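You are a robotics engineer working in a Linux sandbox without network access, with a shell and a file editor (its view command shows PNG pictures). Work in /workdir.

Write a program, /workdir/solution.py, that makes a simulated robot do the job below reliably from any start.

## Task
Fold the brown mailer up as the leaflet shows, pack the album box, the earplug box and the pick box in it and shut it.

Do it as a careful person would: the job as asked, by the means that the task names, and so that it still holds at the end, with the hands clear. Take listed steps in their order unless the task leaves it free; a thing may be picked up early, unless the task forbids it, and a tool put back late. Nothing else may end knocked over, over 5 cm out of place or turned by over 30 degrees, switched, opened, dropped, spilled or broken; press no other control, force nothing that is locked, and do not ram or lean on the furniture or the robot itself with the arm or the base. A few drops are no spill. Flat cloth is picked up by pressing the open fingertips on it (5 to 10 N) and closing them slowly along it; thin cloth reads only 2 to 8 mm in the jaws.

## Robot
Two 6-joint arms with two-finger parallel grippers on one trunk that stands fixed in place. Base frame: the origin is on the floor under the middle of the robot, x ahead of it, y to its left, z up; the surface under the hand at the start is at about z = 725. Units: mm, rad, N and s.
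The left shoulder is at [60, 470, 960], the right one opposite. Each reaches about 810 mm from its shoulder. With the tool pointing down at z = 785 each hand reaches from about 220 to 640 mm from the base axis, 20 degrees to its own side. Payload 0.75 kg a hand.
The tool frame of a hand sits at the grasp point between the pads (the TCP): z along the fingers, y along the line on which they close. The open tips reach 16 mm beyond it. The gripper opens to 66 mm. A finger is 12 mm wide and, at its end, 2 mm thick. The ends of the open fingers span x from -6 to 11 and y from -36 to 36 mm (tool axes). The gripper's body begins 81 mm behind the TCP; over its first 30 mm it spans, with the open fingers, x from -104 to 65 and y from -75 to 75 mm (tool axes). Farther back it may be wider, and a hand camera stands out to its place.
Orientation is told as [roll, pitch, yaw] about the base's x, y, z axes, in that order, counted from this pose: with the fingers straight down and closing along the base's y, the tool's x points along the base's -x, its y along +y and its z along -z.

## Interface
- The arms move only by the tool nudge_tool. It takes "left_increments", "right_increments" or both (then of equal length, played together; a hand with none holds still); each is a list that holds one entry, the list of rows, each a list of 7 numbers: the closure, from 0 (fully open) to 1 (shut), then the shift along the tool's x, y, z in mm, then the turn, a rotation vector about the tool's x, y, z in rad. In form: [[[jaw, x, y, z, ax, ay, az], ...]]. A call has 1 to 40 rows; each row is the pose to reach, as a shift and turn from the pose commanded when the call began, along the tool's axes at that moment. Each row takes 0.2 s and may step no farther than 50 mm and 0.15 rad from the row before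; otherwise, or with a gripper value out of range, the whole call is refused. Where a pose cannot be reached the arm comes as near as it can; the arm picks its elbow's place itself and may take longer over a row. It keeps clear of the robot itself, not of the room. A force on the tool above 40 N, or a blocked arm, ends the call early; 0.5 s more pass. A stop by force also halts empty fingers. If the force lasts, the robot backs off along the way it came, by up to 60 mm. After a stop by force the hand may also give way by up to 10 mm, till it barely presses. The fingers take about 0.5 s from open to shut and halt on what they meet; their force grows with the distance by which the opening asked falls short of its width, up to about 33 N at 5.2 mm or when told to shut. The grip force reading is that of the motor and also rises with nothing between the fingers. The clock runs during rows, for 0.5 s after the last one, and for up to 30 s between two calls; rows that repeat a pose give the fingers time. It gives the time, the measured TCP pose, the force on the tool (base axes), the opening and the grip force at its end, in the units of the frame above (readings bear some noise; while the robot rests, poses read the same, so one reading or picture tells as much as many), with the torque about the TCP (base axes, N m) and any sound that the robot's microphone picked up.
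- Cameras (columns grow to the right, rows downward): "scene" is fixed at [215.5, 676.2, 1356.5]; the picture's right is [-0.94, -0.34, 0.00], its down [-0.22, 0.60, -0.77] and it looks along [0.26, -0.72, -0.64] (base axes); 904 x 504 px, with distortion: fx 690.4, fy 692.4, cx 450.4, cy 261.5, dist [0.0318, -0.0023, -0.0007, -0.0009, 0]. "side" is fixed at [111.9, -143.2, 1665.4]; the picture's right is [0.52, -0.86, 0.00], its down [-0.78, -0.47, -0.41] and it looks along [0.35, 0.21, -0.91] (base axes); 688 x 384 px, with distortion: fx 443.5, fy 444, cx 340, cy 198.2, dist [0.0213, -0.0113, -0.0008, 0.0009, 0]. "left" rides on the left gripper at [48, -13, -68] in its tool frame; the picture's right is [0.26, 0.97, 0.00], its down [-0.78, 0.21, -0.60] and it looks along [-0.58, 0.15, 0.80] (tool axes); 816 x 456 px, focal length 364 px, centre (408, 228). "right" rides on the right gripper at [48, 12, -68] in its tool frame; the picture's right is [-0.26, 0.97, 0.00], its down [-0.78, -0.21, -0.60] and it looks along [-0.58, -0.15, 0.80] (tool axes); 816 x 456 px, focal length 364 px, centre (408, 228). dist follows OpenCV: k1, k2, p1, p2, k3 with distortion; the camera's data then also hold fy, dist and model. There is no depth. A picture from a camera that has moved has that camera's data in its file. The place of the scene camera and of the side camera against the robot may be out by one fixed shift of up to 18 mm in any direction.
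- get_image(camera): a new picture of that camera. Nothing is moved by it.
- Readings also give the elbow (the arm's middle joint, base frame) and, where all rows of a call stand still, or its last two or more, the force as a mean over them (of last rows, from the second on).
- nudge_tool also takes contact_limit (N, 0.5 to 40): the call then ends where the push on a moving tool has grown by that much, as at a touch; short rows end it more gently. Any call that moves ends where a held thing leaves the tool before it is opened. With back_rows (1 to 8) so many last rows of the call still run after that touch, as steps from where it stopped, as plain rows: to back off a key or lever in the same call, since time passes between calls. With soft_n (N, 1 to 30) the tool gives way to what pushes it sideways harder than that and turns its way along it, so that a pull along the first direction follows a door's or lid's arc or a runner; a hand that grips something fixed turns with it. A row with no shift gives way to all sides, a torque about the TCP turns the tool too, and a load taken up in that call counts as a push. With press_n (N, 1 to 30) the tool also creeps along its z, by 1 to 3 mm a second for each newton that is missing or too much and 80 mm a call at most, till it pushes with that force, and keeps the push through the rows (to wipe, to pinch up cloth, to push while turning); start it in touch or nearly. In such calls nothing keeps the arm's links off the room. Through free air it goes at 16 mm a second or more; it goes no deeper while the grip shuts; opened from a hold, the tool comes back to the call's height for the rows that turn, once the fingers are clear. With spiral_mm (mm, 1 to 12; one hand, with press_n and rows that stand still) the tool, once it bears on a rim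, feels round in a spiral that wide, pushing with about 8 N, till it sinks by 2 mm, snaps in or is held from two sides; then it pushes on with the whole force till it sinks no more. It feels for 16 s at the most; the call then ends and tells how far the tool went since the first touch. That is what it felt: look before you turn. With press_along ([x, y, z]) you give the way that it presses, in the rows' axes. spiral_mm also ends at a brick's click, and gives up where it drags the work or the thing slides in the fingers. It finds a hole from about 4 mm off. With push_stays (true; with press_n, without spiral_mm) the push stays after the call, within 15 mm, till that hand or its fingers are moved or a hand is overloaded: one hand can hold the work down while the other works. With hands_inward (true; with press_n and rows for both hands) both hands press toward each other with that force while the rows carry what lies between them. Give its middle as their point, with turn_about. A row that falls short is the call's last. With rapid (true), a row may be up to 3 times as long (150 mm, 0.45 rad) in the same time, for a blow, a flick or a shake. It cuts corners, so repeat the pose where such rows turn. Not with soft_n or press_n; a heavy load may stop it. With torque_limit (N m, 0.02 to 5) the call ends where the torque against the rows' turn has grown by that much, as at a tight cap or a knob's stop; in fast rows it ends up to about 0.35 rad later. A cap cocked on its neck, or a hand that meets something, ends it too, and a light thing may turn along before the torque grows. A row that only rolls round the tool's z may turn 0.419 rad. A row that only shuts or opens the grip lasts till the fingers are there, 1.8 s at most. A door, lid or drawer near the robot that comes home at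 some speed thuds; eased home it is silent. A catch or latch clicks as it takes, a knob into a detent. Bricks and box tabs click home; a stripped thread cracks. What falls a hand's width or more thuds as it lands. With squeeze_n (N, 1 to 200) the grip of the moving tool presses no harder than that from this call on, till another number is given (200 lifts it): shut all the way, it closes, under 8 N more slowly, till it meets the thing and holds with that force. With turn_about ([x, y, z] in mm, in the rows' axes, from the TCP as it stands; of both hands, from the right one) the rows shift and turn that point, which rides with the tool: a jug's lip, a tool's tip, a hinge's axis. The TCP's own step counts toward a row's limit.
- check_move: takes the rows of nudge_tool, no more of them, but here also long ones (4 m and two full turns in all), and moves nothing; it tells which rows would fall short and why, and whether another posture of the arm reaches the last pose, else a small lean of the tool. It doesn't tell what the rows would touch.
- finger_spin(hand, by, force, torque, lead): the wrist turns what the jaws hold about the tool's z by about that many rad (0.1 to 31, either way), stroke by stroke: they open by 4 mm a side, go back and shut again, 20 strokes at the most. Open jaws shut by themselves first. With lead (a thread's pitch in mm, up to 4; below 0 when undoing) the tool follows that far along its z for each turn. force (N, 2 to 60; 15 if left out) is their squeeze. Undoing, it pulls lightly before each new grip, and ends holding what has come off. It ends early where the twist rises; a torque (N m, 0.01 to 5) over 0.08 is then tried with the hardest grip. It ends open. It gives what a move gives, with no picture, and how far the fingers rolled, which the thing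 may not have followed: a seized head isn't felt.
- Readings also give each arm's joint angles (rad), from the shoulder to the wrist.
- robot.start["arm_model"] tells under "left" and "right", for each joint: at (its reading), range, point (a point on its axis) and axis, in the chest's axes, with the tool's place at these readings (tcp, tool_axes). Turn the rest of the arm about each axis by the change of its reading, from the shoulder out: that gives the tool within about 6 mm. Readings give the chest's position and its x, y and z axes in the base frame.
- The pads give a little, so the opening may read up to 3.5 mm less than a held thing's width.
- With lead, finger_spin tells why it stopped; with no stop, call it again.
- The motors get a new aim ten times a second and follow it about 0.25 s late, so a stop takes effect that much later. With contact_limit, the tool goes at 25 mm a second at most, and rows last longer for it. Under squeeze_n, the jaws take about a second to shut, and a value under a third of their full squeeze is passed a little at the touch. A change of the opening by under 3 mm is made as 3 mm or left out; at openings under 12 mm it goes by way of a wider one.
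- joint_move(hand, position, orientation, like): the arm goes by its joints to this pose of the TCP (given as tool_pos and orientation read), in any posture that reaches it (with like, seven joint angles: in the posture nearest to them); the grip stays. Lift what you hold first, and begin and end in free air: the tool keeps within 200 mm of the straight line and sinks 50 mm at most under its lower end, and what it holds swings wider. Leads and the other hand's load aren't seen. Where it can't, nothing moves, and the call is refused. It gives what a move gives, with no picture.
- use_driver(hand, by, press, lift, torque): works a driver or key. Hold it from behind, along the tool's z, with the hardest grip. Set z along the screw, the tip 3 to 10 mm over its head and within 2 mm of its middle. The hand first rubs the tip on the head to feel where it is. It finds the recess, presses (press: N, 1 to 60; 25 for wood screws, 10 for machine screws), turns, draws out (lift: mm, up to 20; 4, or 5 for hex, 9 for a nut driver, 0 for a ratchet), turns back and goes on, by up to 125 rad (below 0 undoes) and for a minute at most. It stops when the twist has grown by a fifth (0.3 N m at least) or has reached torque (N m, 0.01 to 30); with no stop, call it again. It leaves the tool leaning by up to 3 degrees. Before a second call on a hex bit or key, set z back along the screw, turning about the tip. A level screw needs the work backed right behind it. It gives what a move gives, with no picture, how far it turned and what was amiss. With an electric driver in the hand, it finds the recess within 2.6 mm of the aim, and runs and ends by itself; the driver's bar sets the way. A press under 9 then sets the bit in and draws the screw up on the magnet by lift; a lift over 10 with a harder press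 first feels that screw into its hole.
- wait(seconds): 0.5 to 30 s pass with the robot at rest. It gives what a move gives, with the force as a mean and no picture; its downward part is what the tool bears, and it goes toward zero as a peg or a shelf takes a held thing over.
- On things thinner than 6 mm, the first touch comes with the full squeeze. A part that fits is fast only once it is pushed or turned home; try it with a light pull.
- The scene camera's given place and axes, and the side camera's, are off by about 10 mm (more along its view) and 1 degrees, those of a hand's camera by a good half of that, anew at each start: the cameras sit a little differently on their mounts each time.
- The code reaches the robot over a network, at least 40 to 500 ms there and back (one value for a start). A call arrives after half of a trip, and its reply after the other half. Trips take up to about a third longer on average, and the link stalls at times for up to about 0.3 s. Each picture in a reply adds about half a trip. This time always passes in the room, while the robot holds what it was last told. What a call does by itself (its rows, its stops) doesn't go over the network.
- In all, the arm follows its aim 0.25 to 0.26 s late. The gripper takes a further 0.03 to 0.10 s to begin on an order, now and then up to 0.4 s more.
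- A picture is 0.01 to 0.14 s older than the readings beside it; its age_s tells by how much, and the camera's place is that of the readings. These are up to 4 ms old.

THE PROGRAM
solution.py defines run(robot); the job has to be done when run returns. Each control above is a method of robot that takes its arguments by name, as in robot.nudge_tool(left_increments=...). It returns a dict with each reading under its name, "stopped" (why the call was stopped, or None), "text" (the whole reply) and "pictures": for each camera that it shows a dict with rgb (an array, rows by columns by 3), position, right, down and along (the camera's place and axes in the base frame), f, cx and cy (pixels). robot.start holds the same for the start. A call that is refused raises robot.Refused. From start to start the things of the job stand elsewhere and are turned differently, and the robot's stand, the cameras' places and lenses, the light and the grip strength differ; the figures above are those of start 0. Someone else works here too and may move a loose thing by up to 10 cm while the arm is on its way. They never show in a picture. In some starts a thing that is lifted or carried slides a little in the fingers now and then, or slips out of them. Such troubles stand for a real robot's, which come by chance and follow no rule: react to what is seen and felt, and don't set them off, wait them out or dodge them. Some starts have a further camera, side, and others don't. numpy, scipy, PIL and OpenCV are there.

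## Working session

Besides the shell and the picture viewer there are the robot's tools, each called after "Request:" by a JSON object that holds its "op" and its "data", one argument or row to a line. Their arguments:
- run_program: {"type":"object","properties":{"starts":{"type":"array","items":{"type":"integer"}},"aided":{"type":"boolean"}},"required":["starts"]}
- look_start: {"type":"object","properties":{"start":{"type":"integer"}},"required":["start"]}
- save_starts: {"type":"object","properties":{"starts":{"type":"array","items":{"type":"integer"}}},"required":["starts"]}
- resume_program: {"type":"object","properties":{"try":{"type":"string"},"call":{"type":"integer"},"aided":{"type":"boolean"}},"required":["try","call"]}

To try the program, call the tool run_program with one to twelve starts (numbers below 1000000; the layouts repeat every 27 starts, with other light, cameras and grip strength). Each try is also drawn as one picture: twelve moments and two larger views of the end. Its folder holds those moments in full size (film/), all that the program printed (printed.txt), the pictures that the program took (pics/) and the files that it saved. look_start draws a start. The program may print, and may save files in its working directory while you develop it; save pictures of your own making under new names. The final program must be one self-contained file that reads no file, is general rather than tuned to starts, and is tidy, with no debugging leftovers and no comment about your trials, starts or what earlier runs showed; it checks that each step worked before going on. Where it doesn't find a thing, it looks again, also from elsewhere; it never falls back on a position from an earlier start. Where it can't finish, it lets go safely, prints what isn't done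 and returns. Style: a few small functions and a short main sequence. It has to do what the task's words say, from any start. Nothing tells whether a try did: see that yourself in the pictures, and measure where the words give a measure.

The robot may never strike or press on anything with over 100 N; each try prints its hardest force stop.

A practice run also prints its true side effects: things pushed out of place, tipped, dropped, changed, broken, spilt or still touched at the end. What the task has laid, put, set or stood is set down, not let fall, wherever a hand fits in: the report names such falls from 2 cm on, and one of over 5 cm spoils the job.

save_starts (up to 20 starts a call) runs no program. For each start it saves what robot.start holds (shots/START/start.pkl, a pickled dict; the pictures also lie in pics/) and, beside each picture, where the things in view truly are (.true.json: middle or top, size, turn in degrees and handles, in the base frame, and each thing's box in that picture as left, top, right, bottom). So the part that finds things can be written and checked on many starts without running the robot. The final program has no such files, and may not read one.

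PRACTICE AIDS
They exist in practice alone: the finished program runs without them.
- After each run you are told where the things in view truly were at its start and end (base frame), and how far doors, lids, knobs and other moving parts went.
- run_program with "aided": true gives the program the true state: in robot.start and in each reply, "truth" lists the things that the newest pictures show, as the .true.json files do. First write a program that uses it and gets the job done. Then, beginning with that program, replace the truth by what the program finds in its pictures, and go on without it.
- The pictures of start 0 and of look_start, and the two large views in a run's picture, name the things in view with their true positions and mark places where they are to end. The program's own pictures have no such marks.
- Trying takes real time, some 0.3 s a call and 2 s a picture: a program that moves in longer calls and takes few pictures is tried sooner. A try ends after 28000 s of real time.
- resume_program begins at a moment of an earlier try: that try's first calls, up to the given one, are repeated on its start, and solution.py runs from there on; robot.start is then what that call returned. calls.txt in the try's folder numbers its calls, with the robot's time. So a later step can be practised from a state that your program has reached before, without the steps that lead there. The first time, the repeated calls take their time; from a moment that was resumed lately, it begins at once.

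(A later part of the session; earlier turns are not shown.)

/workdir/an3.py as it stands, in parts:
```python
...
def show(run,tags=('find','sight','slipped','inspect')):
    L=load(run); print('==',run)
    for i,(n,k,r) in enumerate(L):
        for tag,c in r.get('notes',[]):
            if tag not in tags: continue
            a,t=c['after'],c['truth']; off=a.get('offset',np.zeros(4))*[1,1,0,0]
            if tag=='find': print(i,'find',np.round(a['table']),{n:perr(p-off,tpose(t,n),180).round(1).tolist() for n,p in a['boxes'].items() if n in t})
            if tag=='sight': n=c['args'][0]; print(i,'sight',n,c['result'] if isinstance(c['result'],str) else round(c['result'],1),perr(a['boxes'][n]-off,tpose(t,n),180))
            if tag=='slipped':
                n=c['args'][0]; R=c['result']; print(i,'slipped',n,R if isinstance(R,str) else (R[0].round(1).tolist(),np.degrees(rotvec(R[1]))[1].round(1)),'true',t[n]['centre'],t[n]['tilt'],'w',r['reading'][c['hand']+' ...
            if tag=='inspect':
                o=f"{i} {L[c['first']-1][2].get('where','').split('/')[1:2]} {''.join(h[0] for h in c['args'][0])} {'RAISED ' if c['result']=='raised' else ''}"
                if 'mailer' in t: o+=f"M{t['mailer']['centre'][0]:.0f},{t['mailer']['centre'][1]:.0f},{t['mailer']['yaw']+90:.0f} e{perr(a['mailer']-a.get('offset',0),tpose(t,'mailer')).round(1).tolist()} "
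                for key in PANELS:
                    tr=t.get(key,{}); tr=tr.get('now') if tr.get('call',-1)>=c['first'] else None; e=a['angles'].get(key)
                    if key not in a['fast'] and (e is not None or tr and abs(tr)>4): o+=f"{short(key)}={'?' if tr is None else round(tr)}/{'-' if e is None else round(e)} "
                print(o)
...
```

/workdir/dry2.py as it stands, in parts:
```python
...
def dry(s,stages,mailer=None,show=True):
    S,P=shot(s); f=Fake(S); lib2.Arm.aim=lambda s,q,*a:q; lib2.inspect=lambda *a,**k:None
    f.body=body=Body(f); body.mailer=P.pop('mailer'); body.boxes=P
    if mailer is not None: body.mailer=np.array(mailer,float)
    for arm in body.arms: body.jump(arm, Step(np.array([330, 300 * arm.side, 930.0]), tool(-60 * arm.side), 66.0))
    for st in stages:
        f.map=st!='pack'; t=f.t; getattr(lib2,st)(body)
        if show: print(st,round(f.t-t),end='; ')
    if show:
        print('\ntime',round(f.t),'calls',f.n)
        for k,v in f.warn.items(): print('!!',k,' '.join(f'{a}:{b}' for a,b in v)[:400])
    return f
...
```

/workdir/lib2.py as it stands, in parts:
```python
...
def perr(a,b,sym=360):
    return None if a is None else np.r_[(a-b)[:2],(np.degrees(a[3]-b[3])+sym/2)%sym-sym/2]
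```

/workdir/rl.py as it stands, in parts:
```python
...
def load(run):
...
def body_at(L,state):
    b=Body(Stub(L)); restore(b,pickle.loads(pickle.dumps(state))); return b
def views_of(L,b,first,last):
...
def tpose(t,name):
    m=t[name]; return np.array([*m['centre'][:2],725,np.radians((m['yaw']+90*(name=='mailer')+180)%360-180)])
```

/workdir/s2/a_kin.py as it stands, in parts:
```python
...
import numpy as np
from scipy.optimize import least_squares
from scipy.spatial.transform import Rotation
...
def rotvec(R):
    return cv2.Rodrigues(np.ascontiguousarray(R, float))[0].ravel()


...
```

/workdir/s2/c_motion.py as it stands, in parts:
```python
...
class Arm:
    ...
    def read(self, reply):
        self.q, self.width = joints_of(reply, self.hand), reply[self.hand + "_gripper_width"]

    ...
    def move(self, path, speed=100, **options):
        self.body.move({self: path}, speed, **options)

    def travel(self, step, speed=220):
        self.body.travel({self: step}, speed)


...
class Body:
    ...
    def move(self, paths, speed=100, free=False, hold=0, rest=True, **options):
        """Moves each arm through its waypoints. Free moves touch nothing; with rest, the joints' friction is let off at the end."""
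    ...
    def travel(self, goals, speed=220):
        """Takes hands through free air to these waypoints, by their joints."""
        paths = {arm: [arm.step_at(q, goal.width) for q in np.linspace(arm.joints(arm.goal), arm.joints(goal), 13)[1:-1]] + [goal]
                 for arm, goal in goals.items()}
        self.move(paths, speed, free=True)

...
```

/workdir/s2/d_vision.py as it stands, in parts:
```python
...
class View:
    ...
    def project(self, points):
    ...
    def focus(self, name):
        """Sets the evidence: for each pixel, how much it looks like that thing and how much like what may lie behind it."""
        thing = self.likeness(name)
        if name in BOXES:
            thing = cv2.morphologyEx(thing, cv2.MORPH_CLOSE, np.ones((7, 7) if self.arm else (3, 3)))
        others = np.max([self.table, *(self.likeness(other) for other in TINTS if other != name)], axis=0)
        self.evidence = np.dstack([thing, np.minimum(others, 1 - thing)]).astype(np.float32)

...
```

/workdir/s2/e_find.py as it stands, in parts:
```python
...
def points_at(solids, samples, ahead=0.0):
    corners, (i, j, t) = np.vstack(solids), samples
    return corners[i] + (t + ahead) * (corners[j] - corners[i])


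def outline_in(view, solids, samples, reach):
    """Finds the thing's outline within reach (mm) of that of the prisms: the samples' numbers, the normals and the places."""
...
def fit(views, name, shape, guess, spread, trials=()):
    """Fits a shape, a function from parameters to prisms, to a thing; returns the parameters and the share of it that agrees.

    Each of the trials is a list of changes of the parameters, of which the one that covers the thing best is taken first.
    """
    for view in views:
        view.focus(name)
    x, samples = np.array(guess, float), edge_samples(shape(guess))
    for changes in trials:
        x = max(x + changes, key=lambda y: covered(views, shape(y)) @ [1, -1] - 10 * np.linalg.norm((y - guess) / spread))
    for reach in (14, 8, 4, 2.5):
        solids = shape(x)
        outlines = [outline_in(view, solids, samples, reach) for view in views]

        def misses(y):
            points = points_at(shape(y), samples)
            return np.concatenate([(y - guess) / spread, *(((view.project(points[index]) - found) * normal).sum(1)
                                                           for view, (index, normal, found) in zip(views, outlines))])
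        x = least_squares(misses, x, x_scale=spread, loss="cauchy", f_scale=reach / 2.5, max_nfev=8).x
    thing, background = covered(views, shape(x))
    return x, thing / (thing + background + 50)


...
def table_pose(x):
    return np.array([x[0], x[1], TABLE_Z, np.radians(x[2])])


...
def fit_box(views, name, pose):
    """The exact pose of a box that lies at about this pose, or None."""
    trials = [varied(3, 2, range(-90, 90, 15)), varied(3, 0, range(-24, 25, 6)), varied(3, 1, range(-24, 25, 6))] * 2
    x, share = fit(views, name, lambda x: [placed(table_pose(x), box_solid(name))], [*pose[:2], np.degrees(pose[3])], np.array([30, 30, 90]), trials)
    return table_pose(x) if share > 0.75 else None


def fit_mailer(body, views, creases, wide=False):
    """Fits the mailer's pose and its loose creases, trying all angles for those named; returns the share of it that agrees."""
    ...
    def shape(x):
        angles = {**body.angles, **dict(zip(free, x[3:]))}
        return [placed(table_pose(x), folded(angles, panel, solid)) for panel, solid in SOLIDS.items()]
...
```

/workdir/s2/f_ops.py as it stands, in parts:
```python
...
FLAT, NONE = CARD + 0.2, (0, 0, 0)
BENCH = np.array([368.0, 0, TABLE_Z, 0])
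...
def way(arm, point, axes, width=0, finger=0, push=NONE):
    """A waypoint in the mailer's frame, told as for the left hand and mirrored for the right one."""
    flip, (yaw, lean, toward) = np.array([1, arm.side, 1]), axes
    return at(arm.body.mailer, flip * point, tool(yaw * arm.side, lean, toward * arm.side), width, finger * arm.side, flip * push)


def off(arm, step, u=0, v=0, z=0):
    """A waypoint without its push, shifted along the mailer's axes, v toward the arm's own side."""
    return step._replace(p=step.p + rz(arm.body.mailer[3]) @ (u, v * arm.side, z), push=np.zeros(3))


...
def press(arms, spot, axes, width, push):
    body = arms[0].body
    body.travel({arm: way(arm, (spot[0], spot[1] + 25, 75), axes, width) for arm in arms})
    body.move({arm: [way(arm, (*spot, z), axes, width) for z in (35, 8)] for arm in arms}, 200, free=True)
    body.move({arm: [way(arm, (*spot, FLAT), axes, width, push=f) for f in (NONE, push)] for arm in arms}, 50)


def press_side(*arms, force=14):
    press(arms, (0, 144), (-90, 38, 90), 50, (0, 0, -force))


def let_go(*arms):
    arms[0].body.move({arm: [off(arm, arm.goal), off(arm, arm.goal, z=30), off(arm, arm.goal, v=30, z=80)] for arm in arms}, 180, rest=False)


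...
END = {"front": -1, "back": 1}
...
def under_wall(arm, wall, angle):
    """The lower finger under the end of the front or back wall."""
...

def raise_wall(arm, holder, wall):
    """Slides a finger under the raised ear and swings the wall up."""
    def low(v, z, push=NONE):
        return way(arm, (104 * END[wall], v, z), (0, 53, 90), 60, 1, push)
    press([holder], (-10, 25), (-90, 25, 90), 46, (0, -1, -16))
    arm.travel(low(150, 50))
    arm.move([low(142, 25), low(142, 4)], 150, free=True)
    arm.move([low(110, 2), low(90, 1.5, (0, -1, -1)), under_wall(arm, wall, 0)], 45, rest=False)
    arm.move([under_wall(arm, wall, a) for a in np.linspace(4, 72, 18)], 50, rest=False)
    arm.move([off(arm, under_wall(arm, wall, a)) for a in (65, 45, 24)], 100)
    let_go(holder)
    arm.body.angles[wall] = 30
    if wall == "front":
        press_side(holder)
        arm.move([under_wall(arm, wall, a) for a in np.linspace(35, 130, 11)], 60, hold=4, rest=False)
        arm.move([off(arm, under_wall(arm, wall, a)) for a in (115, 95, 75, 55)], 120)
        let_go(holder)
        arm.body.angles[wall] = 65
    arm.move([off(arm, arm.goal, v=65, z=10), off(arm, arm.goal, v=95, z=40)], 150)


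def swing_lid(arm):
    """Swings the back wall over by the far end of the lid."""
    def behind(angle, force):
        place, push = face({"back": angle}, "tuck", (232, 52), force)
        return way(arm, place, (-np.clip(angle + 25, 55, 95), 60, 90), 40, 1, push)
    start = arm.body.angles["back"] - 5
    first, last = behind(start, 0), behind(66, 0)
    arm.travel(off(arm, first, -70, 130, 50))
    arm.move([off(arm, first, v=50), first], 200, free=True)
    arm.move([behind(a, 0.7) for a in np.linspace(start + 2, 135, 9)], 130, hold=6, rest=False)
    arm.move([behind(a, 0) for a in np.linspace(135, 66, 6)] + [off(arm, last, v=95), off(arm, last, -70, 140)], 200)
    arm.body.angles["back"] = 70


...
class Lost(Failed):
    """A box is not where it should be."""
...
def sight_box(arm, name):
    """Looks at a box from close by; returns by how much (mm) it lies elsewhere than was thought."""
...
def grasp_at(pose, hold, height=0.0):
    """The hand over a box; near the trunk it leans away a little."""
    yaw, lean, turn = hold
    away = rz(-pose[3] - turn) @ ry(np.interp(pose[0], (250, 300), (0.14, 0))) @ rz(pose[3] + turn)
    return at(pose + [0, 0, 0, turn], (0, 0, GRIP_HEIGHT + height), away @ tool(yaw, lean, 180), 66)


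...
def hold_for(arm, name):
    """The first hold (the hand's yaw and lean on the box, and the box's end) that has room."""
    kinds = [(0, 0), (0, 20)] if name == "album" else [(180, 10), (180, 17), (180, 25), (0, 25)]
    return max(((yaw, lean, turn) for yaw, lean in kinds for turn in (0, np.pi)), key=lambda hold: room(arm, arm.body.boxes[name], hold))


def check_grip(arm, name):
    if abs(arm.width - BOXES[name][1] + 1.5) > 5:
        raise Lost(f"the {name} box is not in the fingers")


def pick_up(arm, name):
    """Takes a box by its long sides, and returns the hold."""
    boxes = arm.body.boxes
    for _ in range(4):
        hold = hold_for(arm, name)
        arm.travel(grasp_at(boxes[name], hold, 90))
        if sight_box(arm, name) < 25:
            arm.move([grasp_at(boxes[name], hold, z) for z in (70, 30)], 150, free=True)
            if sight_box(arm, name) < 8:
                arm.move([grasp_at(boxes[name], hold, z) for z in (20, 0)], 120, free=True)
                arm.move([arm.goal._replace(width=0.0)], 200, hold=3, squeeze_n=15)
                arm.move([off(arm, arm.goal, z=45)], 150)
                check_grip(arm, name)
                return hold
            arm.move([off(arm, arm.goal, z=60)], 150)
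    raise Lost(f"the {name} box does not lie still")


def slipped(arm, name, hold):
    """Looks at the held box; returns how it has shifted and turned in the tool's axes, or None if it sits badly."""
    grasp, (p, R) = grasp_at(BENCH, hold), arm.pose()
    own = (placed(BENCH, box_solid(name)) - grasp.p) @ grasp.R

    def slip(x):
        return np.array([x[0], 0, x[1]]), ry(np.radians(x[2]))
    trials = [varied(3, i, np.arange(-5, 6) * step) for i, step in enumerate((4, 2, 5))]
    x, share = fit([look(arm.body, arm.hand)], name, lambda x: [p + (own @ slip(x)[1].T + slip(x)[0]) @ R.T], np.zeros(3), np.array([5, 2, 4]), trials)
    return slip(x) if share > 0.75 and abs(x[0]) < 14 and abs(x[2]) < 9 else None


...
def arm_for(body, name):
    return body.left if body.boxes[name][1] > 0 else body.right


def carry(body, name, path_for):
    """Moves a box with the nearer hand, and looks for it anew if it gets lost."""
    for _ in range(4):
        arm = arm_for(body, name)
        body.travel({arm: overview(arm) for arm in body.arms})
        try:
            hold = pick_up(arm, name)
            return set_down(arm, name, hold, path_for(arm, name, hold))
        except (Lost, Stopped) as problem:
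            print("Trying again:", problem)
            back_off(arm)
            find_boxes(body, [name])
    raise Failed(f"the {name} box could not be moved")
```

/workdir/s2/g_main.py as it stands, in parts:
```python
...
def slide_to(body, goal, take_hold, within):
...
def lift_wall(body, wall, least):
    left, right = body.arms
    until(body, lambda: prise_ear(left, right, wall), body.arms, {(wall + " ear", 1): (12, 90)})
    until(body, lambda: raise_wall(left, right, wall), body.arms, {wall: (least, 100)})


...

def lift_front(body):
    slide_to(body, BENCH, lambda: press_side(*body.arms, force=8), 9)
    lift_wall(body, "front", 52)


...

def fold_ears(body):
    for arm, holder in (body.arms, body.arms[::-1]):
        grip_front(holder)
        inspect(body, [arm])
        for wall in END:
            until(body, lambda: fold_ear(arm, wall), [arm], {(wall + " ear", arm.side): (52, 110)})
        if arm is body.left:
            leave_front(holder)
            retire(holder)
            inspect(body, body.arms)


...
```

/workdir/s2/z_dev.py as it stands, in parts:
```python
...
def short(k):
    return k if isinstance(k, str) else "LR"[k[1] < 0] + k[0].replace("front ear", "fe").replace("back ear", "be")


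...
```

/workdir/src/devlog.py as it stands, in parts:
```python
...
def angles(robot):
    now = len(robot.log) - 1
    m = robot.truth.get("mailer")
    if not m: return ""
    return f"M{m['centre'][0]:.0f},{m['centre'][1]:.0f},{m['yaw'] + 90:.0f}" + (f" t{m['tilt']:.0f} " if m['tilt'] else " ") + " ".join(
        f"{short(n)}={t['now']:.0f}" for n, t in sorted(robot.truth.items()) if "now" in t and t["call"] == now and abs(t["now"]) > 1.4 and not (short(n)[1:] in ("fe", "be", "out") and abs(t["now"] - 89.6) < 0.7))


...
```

```bash
cd /workdir; cat src/exp6.py src/exp7.py src/exp16.py; sed -n 47,70p src/ops.py; sed -n 88,91p src/ops.py; for r in 018 019 020; do cat runs/${r}*/printed.txt | cut -c1-130; done; grep -l "front=.*back=\|back=.*front=" runs/03[0-6]*/printed.txt
```

```text
def main(robot):
    body = Body(robot); L, R = body.arms
    restore(body, BLOB); follow(body)
    press(body, R, (-10, 25), (-90, 25, 90), 46, (0, -1, -16))
    raise_wall(body, L, "back", 60)
    g = L.goal
    body.move({L: [slack(g), slack(g, (0, 50, 10)), slack(g, (-30, 80, 20))]}, 150); report(body, "back free")
    hold_side(body, L, 10)
    drag(body, np.array([368, 0, TABLE_Z, 0])); follow(body)
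    let_go(body, R)
    press(body, R, (-80, 30), (-90, 25, 90), 46, (0, -4, -17))
    let_go(body, L)
    prise(body, L, -80, 124.7, 44.7, 55); report(body, "free")
    hold_side(body, L, 8)
    let_go(body, R); follow(body)
    press(body, R, (20, 30), (0, 16, 40), 0, (0, 0, -16))
    let_go(body, L)
    checkpoint(body, "fear")
    raise_wall(body, L, "front", 135)
    look(body, "scene")
    body.move({L: [under_wall(body, L, "front", a) for a in (120, 100, 85)]}, 80); report(body, "back off")
    body.move({L: [slack(L.goal, (0, 50, 10))]}, 100); report(body, "front free")
    checkpoint(body, "front")
    look(body, "scene")


def main(robot):
    body = Body(robot); L, R = body.arms
    restore(body, BLOB); follow(body)
    def on(a, f=2.6, r=55):
        place, push = face({"front": a}, "front", (-49 - r, 45), f)
        return way(body, L, place, (0, 30, 100), 0, 0, push)
    body.move({L: [slack(L.goal, (-5, 0, 0))]}, 150, free=True); report(body, "start", [L])
    for top, dwell in ((135, 0), (135, 15), (150, 0)):
        body.move({L: [on(a, r=50) for a in np.linspace(50, top, 8)]}, 70); report(body, f"top {top}", [L])
        if dwell: body.take(robot.wait(seconds=dwell)); report(body, "dwell")
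        body.move({L: [on(a, 0, 50) for a in np.linspace(top, 50, 6)]}, 90); report(body, "free")
    body.take(robot.wait(seconds=10)); report(body, "later")
    look(body, "scene")
    checkpoint(body, "over")


def on_wall(body, arm, wall, angle, r, v, axes, force):
    place, push = face({wall: angle}, wall, (49 + r if wall == "back" else -49 - r, v), force)
    return way(body, arm, place, axes, 0, 0, push)


BACK = [(58, 82, 62, (0, 60, 54), 0), (75, 82, 62, (0, 60, 50), 1), (105, 62, 50, (0, 55, 42), 2), (122, 60, 30, (0, 45, 35), 3), (135, 60, 20, (0, 35, 30), 4),
        (145, 60, 20, (0, 30, 30), 7), (155, 60, 20, (0, 28, 30), 11), (165, 60, 20, (0, 26, 30), 15)]
FRONT = [(35, 52, 45, (0, 40, 85), 0), (70, 52, 45, (0, 30, 90), 1), (100, 55, 35, (0, 22, 130), 2.5), (122, 58, 25, (0, 28, 165), 3), (135, 58, 20, (0, 32, 170), 4),
         (145, 58, 20, (0, 35, 175), 7), (155, 58, 20, (0, 37, 175), 11), (165, 58, 20, (0, 38, 175), 15)]


def main(robot):
    body = Body(robot); L, R = body.arms
    restore(body, BLOB); follow(body)
    out = rz(body.mailer[3]) @ (0, -1, 0)
    for wall, table in (("back", BACK), ("front", FRONT)):
        path = [on_wall(body, R, wall, *x) for x in table]
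        body.move({R: [slack(path[0], 110 * out + (0, 0, 45)), slack(path[0], 40 * out + (0, 0, 10)), path[0]]}, 200)
        body.move({R: path[1:5]}, 80, rest=False); report(body, "135", [R])
        for step in path[5:]:
            body.move({R: [step]}, 40, hold=3, rest=False); report(body, "more", [R])
        body.take(robot.wait(seconds=3)); report(body, "dwell")
        look(body, "scene")
        back = [slack(step) for step in path[:0:-1]]
        body.move({R: back + [slack(back[-1], 110 * out + (0, 0, 45))]}, 120); report(body, "free")
        if wall == "back":
            body.move({R: [slack(R.goal, (-70, -50, 10))]}, 200)
    checkpoint(body, "walls")
def under_wall(body, arm, wall, angle):
    """The waypoint with the lower finger under the end of the front or back wall."""
    front = wall == "front"
    place, push = face({wall: angle}, wall, (-104 if front else 104, np.interp(angle, (0, 30, 60), (77, 73, 68))), np.interp(angle, (0, 15, 40), (0, 3.3, 2.6)))
    axes = (np.clip(angle - 20, 0, 75), np.interp(angle, (0, 90, 130), (53, 55, 42)), 90) if front else (0, np.interp(angle, (0, 30), (53, 60)), 90)
    return way(body, arm, place + (0, 0, 1.5 * (angle < 5)), axes, 60, 1, push + (0, np.interp(angle, (0, 20, 60), (-4, -2, 0)), 0))


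def raise_wall(body, arm, wall, top):
    """Slides a finger under the prised ear and swings the wall up."""
    u = -104 if wall == "front" else 104
    body.move({arm: [way(body, arm, (u, 142, z), (0, 53, 90), 60, 1) for z in (35, 4)]}, 150, free=True)
    body.move({arm: [way(body, arm, (u, 110, 2), (0, 53, 90), 60, 1), way(body, arm, (u, 90, 1.5), (0, 53, 90), 60, 1, (0, -1, -1)), under_wall(body, arm, wall, 0)]}, 45, rest=False)
    report(body, "under", [arm])
    for part in np.array_split(np.linspace(0, top, 16)[1:], 3):
        body.move({arm: [under_wall(body, arm, wall, a) for a in part]}, 50, rest=False)
        report(body, f"{wall} {part[-1]:.0f}", [arm])


def behind_lid(body, arm, angle, v=52, force=0.7):
    place, push = face({"back": angle}, "tuck", (232, v), force)
    return way(body, arm, place, (-np.clip(angle, 0, 95), 60, 90), 40, 1, push)


def hold_side(body, arm, force=14):
    press(body, arm, (0, 144), (-90, 38, 90), 50, (0, 0, -force))


4 under: l(105,62,26) e(1,3,1) | M344,6,1 back=6 Lbe=35 Lout=3 Ltop=2
5 back 20: l(100,61,39) e(-1,2,-5) | M344,6,1 back=22 Lbe=30 Lout=3 Ltop=2
6 back 40: l(93,61,56) e(0,5,-6) | M344,6,1 back=42 Lbe=30 Lout=3 Ltop=2
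7 back 60: l(80,61,67) e(2,8,-7) | M344,6,1 back=63 Lbe=30 Lout=3
8 back free: | M343,7,2 back=22 Lbe=24 Lout=4 Ltop=2
11 dragged: l(-8,137,5) e(-8,-3,2) r(-22,-19,5) e(-12,6,2) | M351,7,1 back=22 Lbe=24 Ltop=2
18 prised: l(-81,91,44) e(-1,2,-2) | M352,6,1 back=22 Lbe=24 Lfe=54 Lout=3 Ltop=2
19 free: | M352,6,1 back=22 Lbe=24 Lfe=24 Lout=3 Ltop=2
CHECKPOINT fear 25
27 under: l(-109,59,24) e(-5,1,-1) | M352,6,1 back=22 front=6 Lbe=24 Lfe=33 Lout=3 Ltop=2
28 front 45: l(-84,57,57) e(-8,2,-4) | M353,6,2 t11 back=23 front=14 Lbe=24 Lfe=30 Lout=4 Ltop=2 Rout=2
29 front 90: l(-25,66,61) e(-3,3,-4) | M355,7,0 t7 back=23 front=75 Lbe=24 Lfe=25 Lout=4 Ltop=2 Rout=2
30 front 135: l(8,61,45) e(-10,-1,-2) | M367,8,-9 back=23 front=97 Lbe=24 Lfe=24 Ltop=2
32 back off: | M368,8,-9 back=23 front=67 Lbe=24 Lfe=24 Lout=3 Ltop=2
33 front free: | M368,8,-9 back=23 front=51 Lfe=24 Lout=3 Ltop=2
CHECKPOINT front 33
CHECKPOINT ready 8
9 top 100: l(-41,40,64) e(-1,-5,8) | M375,3,-9 back=22 front=100 Lbe=23 Lfe=22 Ltop=2
10 free: | M375,2,-9 back=22 front=39 Lbe=23 Lfe=22 Lout=3
11 top 100: l(-41,40,64) e(-0,-5,8) | M376,2,-9 back=22 front=100 Lbe=23 Lfe=21 Ltop=2
12 dwell: | M376,3,-9 back=22 front=101 Lbe=23 Lfe=15 Ltop=2
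13 free: | M376,2,-9 back=22 front=43 Lbe=23 Lfe=18 Lout=2
14 top 120: l(-20,44,52) e(2,-1,2) | M377,2,-9 back=22 front=119 Lbe=23 Lfe=3 Ltop=4
15 free: | M377,2,-9 back=22 front=65 Lbe=23 Lfe=14
16 top 142: l(-11,43,37) e(-4,-2,0) | M377,3,-9 back=22 front=137 Lbe=23 Lfe=-4 Ltop=4 Rfe=-4
17 free: | M377,3,-9 back=22 front=73 Lbe=23 Lfe=7 Ltop=4
CHECKPOINT over 18
1 start: l(-104,49,36) e(1,1,-1) | M377,3,-9 back=22 front=73 Lbe=23 Lfe=7
2 top 135: l(-16,43,39) e(-2,-2,1) | M377,3,-9 back=22 front=138 Lbe=23 Lfe=-6 Ltop=4 Rfe=-6
3 free: | M377,3,-9 back=22 front=81 Lbe=23 Lfe=5 Ltop=4
4 top 135: l(-15,44,40) e(-0,-1,2) | M377,3,-9 back=22 front=138 Lbe=23 Lfe=-7 Ltop=4 Rfe=-7
5 dwell: | M377,3,-9 back=22 front=139 Lbe=23 Lfe=-9 Ltop=4 Rfe=-8
6 free: | M377,3,-9 back=22 front=83 Lbe=23 Ltop=4
7 top 150: l(-12,43,30) e(-6,-2,3) | M377,3,-9 back=22 front=148 Lbe=23 Lfe=-30 Ltop=4 Rfe=-28
8 free: | M377,3,-9 back=22 front=85 Lbe=23 Lfe=-4 Ltop=4 Rfe=-10
9 later: | M377,3,-9 back=22 front=85 Lbe=23 Lfe=-4 Ltop=4 Rfe=-10
CHECKPOINT over 10
runs/030_start21/printed.txt
runs/031_start21/printed.txt
runs/032_start21/printed.txt
runs/033_start21/printed.txt
runs/034_start21/printed.txt
runs/035_start21/printed.txt
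runs/036_start21/printed.txt
```

```bash
cd /workdir; python3 - <<'EOF'
p='/workdir/s2/e_find.py'; s=open(p).read()
s=s.replace('''    for reach in (14, 8, 4, 2.5):
        solids = shape(x)
        outlines = [outline_in(view, solids, samples, reach) for view in views]

        def misses(y):
            points = points_at(shape(y), samples)
            return np.concatenate([(y - guess) / spread, *(((view.project(points[index]) - found) * normal).sum(1)
                                                           for view, (index, normal, found) in zip(views, outlines))])
        x = least_squares(misses, x, x_scale=spread, loss="cauchy", f_scale=reach / 2.5, max_nfev=8).x
''','''    guess = x
    for reach in (14, 8, 4, 2.5):
        solids, scale = shape(x), reach / 2.5
        outlines = [outline_in(view, solids, samples, reach) for view in views]

        def misses(y):
            points = points_at(shape(y), samples)
            miss = np.concatenate([((view.project(points[index]) - found) * normal).sum(1) for view, (index, normal, found) in zip(views, outlines)])
            return np.r_[(y - guess) / spread, 0.7 * np.sign(miss) * np.sqrt(np.log1p((miss / scale) ** 2))]
        x = least_squares(misses, x, x_scale=spread, max_nfev=8).x
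''').replace("table_pose(x) if share > 0.75 else None","table_pose(x) if share > 0.5 else None")
open(p,'w').write(s)
p='/workdir/s2/d_vision.py'; s=open(p).read()
s=s.replace('''            thing = cv2.morphologyEx(thing, cv2.MORPH_CLOSE, np.ones((7, 7) if self.arm else (3, 3)))
''','''            thing = cv2.morphologyEx(thing, cv2.MORPH_CLOSE, np.ones((7, 7) if self.arm else (3, 3)))
            thing = np.maximum(thing, cv2.erode(binary_fill_holes(thing > 0.5).astype(np.float32), np.ones((3, 3))))
''')
open(p,'w').write(s)
p='/workdir/s2/a_kin.py'; s=open(p).read()
s=s.replace("from scipy.optimize","from scipy.ndimage import binary_fill_holes\nfrom scipy.optimize")
open(p,'w').write(s)
p='/workdir/s2/f_ops.py'; s=open(p).read()
s=s.replace("slip(x) if share > 0.75 and","slip(x) if share > 0.5 and")
i=s.index("def pick_up("); j=s.index("def slipped(")
s=s[:i]+'''def pick_up(arm, name, height):
    """Looks at a box from that height, takes it by its long sides, and returns the hold."""
    boxes = arm.body.boxes
    for _ in range(3):
        hold = hold_for(arm, name)
        arm.travel(grasp_at(boxes[name], hold, 90))
        arm.move([grasp_at(boxes[name], hold, height)], 150, free=True)
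        if sight_box(arm, name) < 12:
            arm.move([grasp_at(boxes[name], hold, z) for z in (20, 0)], 120, free=True)
            arm.move([arm.goal._replace(width=0.0)], 200, hold=3, squeeze_n=15)
            arm.move([off(arm, arm.goal, z=45)], 150)
            check_grip(arm, name)
            return hold
        arm.move([off(arm, arm.goal, z=90 - height)], 150)
    raise Lost(f"the {name} box does not lie still")


'''+s[j:]
s=s.replace('''    for _ in range(4):
        arm = arm_for(body, name)''','''    for height in (32, 32, 50, 24, 40):
        arm = arm_for(body, name)''').replace("hold = pick_up(arm, name)","hold = pick_up(arm, name, height)")
s=s.replace('''def press_side(*arms, force=14):
    press(arms, (0, 144), (-90, 38, 90), 50, (0, 0, -force))''','''def press_side(*arms, force=18):
    press(arms, (0, 144), (-90, 38, 90), 62, (0, 0, -force))''')
i=s.index("def raise_wall("); j=s.index("def swing_lid(")
s=s[:i]+'''def raise_wall(arm, holder, wall):
    """Slides a finger under the raised ear and swings the wall up."""
    def low(v, z, push=NONE):
        return way(arm, (104 * END[wall], v, z), (0, 53, 90), 60, 1, push)
    if wall == "back":
        top, rest = 72, 30
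        press([holder], (-10, 25), (-90, 25, 90), 46, (0, -1, -16))
    else:
        top, rest = 120, 63
        press([holder], (12, 15), (0, 0, 0), 60, (0, 0, -18))
    arm.travel(low(150, 50))
    arm.move([low(142, 25), low(142, 4)], 150, free=True)
    arm.move([low(110, 2), low(90, 1.5, (0, -1, -1)), under_wall(arm, wall, 0)], 45, rest=False)
    arm.move([under_wall(arm, wall, a) for a in range(4, top + 1, 4)], 50, hold=4, rest=False)
    arm.move([off(arm, under_wall(arm, wall, a)) for a in np.linspace(top - 7, rest - 8, 5)], 100)
    arm.move([off(arm, arm.goal, v=65, z=10), off(arm, arm.goal, v=95, z=40)], 150)
    let_go(holder)
    arm.body.angles[wall] = rest


'''+s[j:]
open(p,'w').write(s)
p='/workdir/s2/g_main.py'; s=open(p).read()
s=s.replace('''def lift_front(body):
    slide_to(body, BENCH, lambda: press_side(*body.arms, force=8), 9)
''','''def slide_to_bench(body):
    slide_to(body, BENCH, lambda: press_side(*body.arms, force=8), 10)


def lift_front(body):
    slide_to_bench(body)
''').replace('''    left, right = body.arms
    press_side(right)
''','''    left, right = body.arms
    slide_to_bench(body)
    press_side(right)
''').replace('''def fold_ears(body):
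''','''def fold_ears(body):
    slide_to_bench(body)
''')
open(p,'w').write(s)
s=open('/workdir/dry2.py').read()
s=s.replace("lib2.inspect=lambda *a,**k:None","lib2.inspect=lambda *a,**k:None; lib2.sight_box=lambda *a:0; lib2.slipped=lambda *a:(np.zeros(3),np.eye(3)); lib2.check_grip=lambda *a:None").replace("body.boxes=P\n","body.boxes=P; body.table=0\n")
open('/workdir/dry2.py','w').write(s)
s=open('/workdir/an3.py').read()
s=s.replace("R if isinstance(R,str) else","R if not isinstance(R,tuple) else")
open('/workdir/an3.py','w').write(s)
EOF
python3 dry2.py
cat > re3.py <<'EOF'
# re3.py runs : repeats the fits of logged runs with the present code
from rl import *
import time
def redo(run,tags):
    L=load(run); print('==',run)
    for i,(n,k,r) in enumerate(L):
        for tag,c in r.get('notes',[]):
            if tag not in tags: continue
            b=body_at(L,c['before']); V=views_of(L,b,c['first'],i); t=c['truth']; off=getattr(b,'offset',np.zeros(4))
            lib2.look=lambda body,cam:V[cam]; arm={'left':b.left,'right':b.right}.get(c['hand']); t0=time.time()
            try:
                if tag=='sight': n=c['args'][0]; d=sight_box(arm,n); print(i,'sight',n,round(d,1),perr(b.boxes[n]-off*[1,1,0,0],tpose(t,n),180))
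                if tag=='slipped': R=slipped(arm,*c['args']); print(i,'slipped',c['args'][0],R and (R[0].round(1).tolist(),np.degrees(rotvec(R[1]))[1].round(1)))
                if tag=='inspect':
                    cr=c['args'][1] if len(c['args'])>1 else (); vs=[V[x] for x in V if x in CAMS]
                    pose,ang,share=fit_mailer(b,vs,cr); b.angles.update(ang)
                    o=f"{i} {(L[c['first']-1][2].get('where','')+'/').split('/')[1][:9]} {''.join(h[0] for h in c['args'][0])} s{share:.2f} {time.time()-t0:.1f}s "
                    if 'mailer' in t: o+=f"e{perr(pose-off,tpose(t,'mailer')).round(1).tolist()} "
                    for key in ang:
                        tr=t.get(key,{}); tr=tr.get('now') if tr.get('call',-1)>=c['first'] else None
                        o+=f"{short(key)}={'?' if tr is None else round(tr)}/{round(ang[key])} "
                    print(o)
            except Failed as e: print(i,tag,e)
CAMS=os.environ.get('CAMS','scene side left right').split()
if __name__=='__main__':
    for run in sys.argv[2:]: redo(run,sys.argv[1].split(','))
EOF
python3 re3.py sight,slipped 045_start3 045_start9 045_start12 045_start18| cut -c1-100 | tr '\n' ';' ; echo; python3 re3.py inspect 045_start18 045_start20 | tail -18
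```

```text
lift_back 86; lift_front 94; stand_walls 94; fold_ears 115; roll_right 85; roll_left 76; pack 136; fold_wings 111; shut 82; 
time 884 calls 254
!! hands lift_front/raise_wall#53:1 lift_front/raise_wall#54:3 lift_front/raise_wall#55:1 roll_right/roll_side#123:20 roll_left/roll_side#152:20
!! left leaflet stand_walls/swing_lid#63:5 stand_walls/overfold#68:4 pack/pick_up#178:8
!! left j1 stand_walls/overfold#68:1 stand_walls/overfold#69:3
!! right leaflet pack/pick_up#163:1 pack/pick_up#164:-15 pack/pick_up#165:0 pack/pick_up#166:9
!! left travel-mailer pack/set_down#181:2
!! right platform shut/release_flap#236:8 shut/release_flap#237:11
!! left platform shut/tuck_in#251:2 shut/tuck_in#253:4
lift_back 86; 
time 92 calls 30
== 045_start3;42 sight earplug 2.5 [6.78 2.64 0.98];44 sight earplug 0.6 [7.33 2.56 0.99];50 slipped earplug ([1.6, 0.0, 0.5], np.float64(-0.6));62 sight pick 1.5 [-2.37  2.66  0.87];64 sight pick 0.7 [-2.1   1.94  0.88];75 sight pick 2.3 [-2.74  2.19  1.08];77 sight pick 0.9 [-2.    2.71  0.94];88 sight pick 1.8 [-2.58  3.07  0.78];90 sight pick 0.7 [-2.23  2.51  0.89];101 sight pick 1.4 [-2.78  3.07  0.85];103 sight pick 0.6 [-2.49  2.53  0.8 ];== 045_start9;42 sight earplug 1.1 [1.46 3.43 0.46];44 sight earplug 0.7 [1.99 2.98 0.56];50 slipped earplug ([-0.7, 0.0, 0.9], np.float64(-0.1));62 sight pick 4.9 [-3.83  3.4   0.5 ];64 sight the pick box is not where it was seen;75 sight pick 2.7 [-2.26  1.44  0.03];77 sight pick 0.3 [-2.23  1.72  0.27];83 slipped pick None;100 sight pick 3.2 [-2.27  1.13  0.48];102 sight pick 0.5 [-1.84  1.01  0.59];108 slipped pick ([0.0, 0.0, 1.4], np.float64(-0.9));125 sight pick 2.4 [-1.87  1.46  0.51];127 sight pick 0.3 [-1.88  1.14  0.58];133 slipped pick ([-0.0, 0.0, 3.8], np.float64(-3.4));== 045_start12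;41 sight pick 2.4 [-2.82  1.16  1.09];43 sight pick 0.5 [-2.41  0.96  0.79];50 slipped pick ([0.2, 0.0, 1.8], np.float64(-0.8));67 sight pick 1.7 [-2.38  1.6   1.16];69 sight pick 0.4 [-1.96  1.49  1.06];76 slipped pick ([0.2, 0.0, 2.0], np.float64(-0.2));93 sight pick 1.9 [-2.26  1.19  0.19];95 sight pick 1.1 [-2.68  0.2  -0.18];102 slipped pick ([0.7, 0.0, 1.2], np.float64(-0.7));119 sight pick 2.3 [-2.57  1.64  1.06];121 sight pick 1.0 [-1.65  1.28  0.84];128 slipped pick ([-0.9, 0.0, 2.5], np.float64(-0.8));== 045_start18;42 sight earplug 1.1 [4.39 3.12 0.21];44 sight earplug 95.2 [  5.51 -13.95  88.77];55 sight earplug 0.9 [2.82 1.95 0.53];57 sight earplug 0.2 [2.73 1.85 0.37];63 slipped earplug ([-0.5, 0.0, 0.4], np.float64(-0.1));
126 lift_back lr s0.98 0.8s e[3.1, 0.7, 0.8] back=?/33 Lbe=25/25 
136 lift_fron lr s0.98 0.4s e[2.4, 2.1, 0.8] back=?/29 Lbe=24/25 
150 lift_fron lr s0.99 0.9s e[2.7, 2.3, 0.8] back=?/30 Lfe=24/27 Lbe=24/27 
172 lift_fron lr s0.89 0.9s e[-24.0, 1.5, 8.5] front=?/75 back=?/35 Lfe=25/16 Lbe=24/24 
183 stand_wal l s0.98 0.7s e[2.4, 1.0, 0.1] front=42/41 back=30/29 Lfe=?/26 Lbe=?/23 
191 stand_wal l s0.98 0.6s e[2.2, 1.3, 0.1] front=42/41 back=30/29 Lfe=?/26 Lbe=?/23 
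199 stand_wal l s0.98 0.6s e[2.4, 1.4, 0.1] front=42/41 back=30/29 Lfe=25/26 Lbe=24/23 
== 045_start20
84 lift_back lr s0.98 0.3s e[0.8, -0.9, -0.0] 
94 lift_back lr s0.98 0.3s e[0.3, -0.1, 0.4] 
108 lift_back lr s0.98 0.7s e[-0.0, -0.1, 0.2] Lbe=23/25 
123 lift_back lr s0.98 0.8s e[0.6, -0.3, 0.1] back=?/32 Lbe=24/26 
133 lift_fron lr s0.98 0.4s e[0.5, -0.6, 0.2] back=?/30 Lbe=24/25 
147 lift_fron lr s0.98 0.9s e[0.6, -0.2, -0.2] back=?/30 Lfe=22/20 Lbe=24/24 
169 lift_fron lr s0.98 0.9s e[-1.0, -0.4, 0.0] front=?/42 back=?/29 Lfe=23/21 Lbe=24/23 
180 stand_wal l s0.98 0.6s e[1.5, -1.4, 0.9] front=42/41 back=29/30 Lfe=?/25 Lbe=?/21 
188 stand_wal l s0.98 0.6s e[0.6, -2.0, -0.0] front=42/41 back=29/29 Lfe=23/26 Lbe=?/23 
196 stand_wal l s0.97 0.6s e[1.4, -1.0, -0.1] front=42/40 back=29/31 Lfe=23/29 Lbe=24/25 
```

```bash
cd /workdir; ls; wc -l s2/*.py; cat s2/a_kin.py s2/b_model.py
```

```text
S.pkl
S1.pkl
an1.py
an2.py
an3.py
build.py
build2.py
chroma.py
cs.py
d1.py
d2.py
design.py
dev.py
dry.py
dry2.py
fit0.py
fit1.py
fit2.py
hist.py
km.py
lib2.py
low.npy
mont.py
path_clear.py
pics
re3.py
rect.py
rect2.py
rl.py
runs
s2
s2_old
shape.py
shots
show.py
solution.py
src
start0
summ.py
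t1.py
t2.py
t3.py
t4.py
t5.py
top.py
  126 s2/a_kin.py
   65 s2/b_model.py
  157 s2/c_motion.py
  174 s2/d_vision.py
  162 s2/e_find.py
  618 s2/f_ops.py
  216 s2/g_main.py
  130 s2/z_dev.py
 1648 total
"""Folds a roll-end mailer with two arms, packs three small boxes in it and shuts it.

Lengths are in mm and forces in N. The mailer's frame has its origin under the middle of the base, with u toward the lid and
v to the left. A pose on the table is (x, y, z, turn about z).
"""
from collections import namedtuple

import cv2
import numpy as np
from scipy.ndimage import binary_fill_holes
from scipy.optimize import least_squares
from scipy.spatial.transform import Rotation


class Failed(Exception):
    """A step could not be done."""


class Stopped(Failed):
    """The robot ended a move early."""


# ---------------------------------------------------------------- geometry

DOWN = np.diag([-1.0, 1.0, -1.0])


def rx(a):
    c, s = np.cos(a), np.sin(a)
    return np.array([[1, 0, 0], [0, c, -s], [0, s, c]])


def ry(a):
    c, s = np.cos(a), np.sin(a)
    return np.array([[c, 0, s], [0, 1, 0], [-s, 0, c]])


def rz(a):
    c, s = np.cos(a), np.sin(a)
    return np.array([[c, -s, 0], [s, c, 0], [0, 0, 1]])


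def rotvec(R):
    return cv2.Rodrigues(np.ascontiguousarray(R, float))[0].ravel()


def rotmat(w):
    return cv2.Rodrigues(np.asarray(w, float))[0]


def tool(yaw=0.0, lean=0.0, toward=0.0):
    """Tool axes: turned by yaw, then leant so that the hand's body moves toward that bearing (all in degrees)."""
    yaw, lean, toward = np.radians([yaw, lean, toward])
    return rotmat(lean * np.array([-np.sin(toward), np.cos(toward), 0])) @ rz(yaw) @ DOWN


def placed(pose, points):
    """Points of a thing's own frame in the base frame."""
    return np.asarray(points, float) @ rz(pose[3]).T + pose[:3]


# ---------------------------------------------------------------- kinematics

SIDE = {"left": 1, "right": -1}
UPPER_ARM, FOREARM, HAND, TIP = np.array([59.55, 0.0, 300.0]), 300.0, 199.7, 16.0
JOINT_RANGE = np.array([[-3.05, 3.05], [-1.81, 1.22], [0.035, 3.1], [-3.05, 3.05], [-1.83, 2.19], [-3.05, 3.05]])


def shoulder(hand):
    return np.array([60.0, 470.0 * SIDE[hand], 960.0])


def joints_of(reply, hand):
    q, s = reply[hand + "_joint angles"], -SIDE[hand]
    return np.array([s * q[0], q[1], q[3], s * q[4], q[5], s * q[6]])


def chain(hand, q):
    """The joints' axes, points on them, and the TCP's place and axes."""
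    turret = rz(q[0])
    upper = turret @ ry(q[1])
    fore = upper @ ry(q[2])
    rolled = fore @ rz(q[3])
    R = rolled @ ry(q[4]) @ rz(q[5])
    start = shoulder(hand)
    elbow = start + upper @ UPPER_ARM
    wrist = elbow + FOREARM * fore[:, 2]
    axes = np.array([turret[:, 2], turret[:, 1], turret[:, 1], fore[:, 2], rolled[:, 1], R[:, 2]])
    return axes, np.array([start, start, elbow, wrist, wrist, wrist]), wrist + HAND * R[:, 2], R


def fk(hand, q):
    return chain(hand, q)[2:]


def ik(hand, p, R):
    w = p - HAND * R[:, 2] - shoulder(hand)
    upper, lean = np.linalg.norm(UPPER_ARM), np.arctan2(UPPER_ARM[0], UPPER_ARM[2])
    bend = np.arccos(np.clip((w @ w - upper ** 2 - FOREARM ** 2) / (2 * upper * FOREARM), -1, 1))
    q0 = np.arctan2(w[1], w[0])
    q1 = np.arctan2(np.hypot(w[0], w[1]), w[2]) - np.arctan2(FOREARM * np.sin(bend), upper + FOREARM * np.cos(bend)) - lean
    q2 = bend + lean
    W = (rz(q0) @ ry(q1 + q2)).T @ R
    return np.array([q0, q1, q2, np.arctan2(W[1, 2], W[0, 2]), np.arccos(np.clip(W[2, 2], -1, 1)), np.arctan2(W[2, 1], -W[2, 0])])


def gravity_torque(hand, q):
    """The rough torque (N m) that the arm's own weight puts on each joint."""
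    axes, points, _, R = chain(hand, q)
    links = [((points[1] + points[2]) / 2, 0.8, 2), ((points[2] + points[3]) / 2, 1.2, 4), (points[3] + R @ [-15, 0, 95], 0.85, 6)]
    torque = np.zeros(6)
    for centre, mass, n in links:
        lever = (centre - points[:n]) / 1000
        torque[:n] += 9.81 * mass * (axes[:n, 1] * lever[:, 0] - axes[:n, 0] * lever[:, 1])
    return torque


def joint_error(hand, q, errors):
    """What the joints' offsets and the links' sag add to the readings q."""
    error = errors[:6].copy()
    error[1:3] += errors[6:8] * gravity_torque(hand, q)[1:3]
    return error


def true_pose(hand, q, errors):
    return fk(hand, q + joint_error(hand, q, errors))


# ---------------------------------------------------------------- the things

TABLE_Z, TABLE_HALF, CARD = 725.0, 375, 2.8
BOXES = {"earplug": (80, 48, 16), "pick": (70, 45, 16), "album": (95, 50, 16)}


def mirrored(half):
    return np.vstack([half, np.array(half)[::-1] * [1, -1]])


def panels():
    """For each panel: its parent, a point of its crease, the way that it lies from there, and its outline on the flat blank."""
    table = {
        "base": (None, (0, 0), (1, 0), mirrored([(-50.4, 83), (50.4, 83)])),
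        "front": ("base", (-49, 0), (-1, 0), mirrored([(-119.5, 80), (-49, 80)])),
        "back": ("base", (49, 0), (1, 0), mirrored([(49, 80), (120, 80)])),
        "lid": ("back", (120, 0), (1, 0), mirrored([(120, 72), (214.4, 72)])),
        "tuck": ("lid", (214.4, 0), (1, 0), mirrored([(214.4, 67.4), (257, 67.4), (265.3, 65.8), (272.6, 61.1), (277.5, 53.9), (279.2, 45.3)]))}
    halves = [
        ("front ear", "front", 80, [(-117.5, 80), (-116.4, 99.5), (-102, 124.7), (-56, 124.7), (-52, 120.7), (-52, 80)]),
        ("back ear", "back", 80, [(52, 80), (52, 120.7), (56, 124.7), (102, 124.7), (116.4, 99.5), (117.5, 80)]),
        ("wing", "lid", 72, [(122, 72), (127.5, 92.9), (133, 103), (140.9, 113.6), (150.6, 123.8), (162.7, 133.8), (186, 133.8), (207.4, 72)]),
        ("outer", "base", 83, [(-50.5, 83), (-50.5, 154.4), (50.5, 154.4), (50.5, 83)]),
        ("top", "outer", 154.4, [(-46.5, 154.4), (-46.5, 161), (46.5, 161), (46.5, 154.4)]),
        ("inner", "top", 161, [(-46.5, 161), (-43.4, 229.9), (43.4, 229.9), (46.5, 161)])]
    for side in SIDE.values():
        for name, parent, v, outline in halves:
            table[name, side] = (parent if parent in table else (parent, side), (0, v * side), (0, side), np.array(outline) * [1, side])
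    return table


PANELS = panels()
OUTLINE = mirrored([(-119.5, 10), (-119.5, 80), (-117.5, 80), (-116.4, 99.5), (-102, 124.7), (-56, 124.7), (-52, 120.7), (-52, 87),
                    (-50.5, 87), (-50.5, 154.2), (-46.5, 154.2), (-43.4, 229.9), (-10, 229.9), (-8, 232.7), (8, 232.7), (10, 229.9),
                    (43.4, 229.9), (46.5, 154.2), (50.5, 154.2), (50.5, 87), (52, 87), (52, 120.7), (56, 124.7), (102, 124.7),
                    (116.4, 99.5), (117.5, 80), (119.5, 80), (122, 71.6), (124.3, 82.8), (127.5, 92.9), (133, 103), (140.9, 113.6),
                    (150.6, 123.8), (162.7, 133.8), (186, 133.8), (207.4, 73.6), (213.7, 73.8), (214.8, 67.4), (257, 67.4),
                    (265.3, 65.8), (272.6, 61.1), (277.5, 53.9), (279.2, 45.3)])


def folded(angles, panel, points):
    """Where points of a panel of the flat blank get to when the creases have these angles (degrees)."""
    points = np.asarray(points, float)
    while panel != "base":
        parent, crease, direction, _ = PANELS[panel]
        if angles.get(panel):
            pivot = np.array([*crease, CARD / 2])
            points = (points - pivot) @ rotmat(np.radians(angles[panel]) * np.array([direction[1], -direction[0], 0])).T + pivot
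        panel = parent
    return points


def face(angles, panel, point, force=0.0):
    """A point on a panel's outer face, and the push that folds the panel from there."""
    place, inside = folded(angles, panel, [(*point, 0), (*point, 1)])
    return place, force * (inside - place)


def prism(outline, height):
    return np.array([(*point, z) for z in (0, height) for point in outline], float)


SOLIDS = {panel: prism(outline, CARD) for panel, (_, _, _, outline) in PANELS.items()}
```

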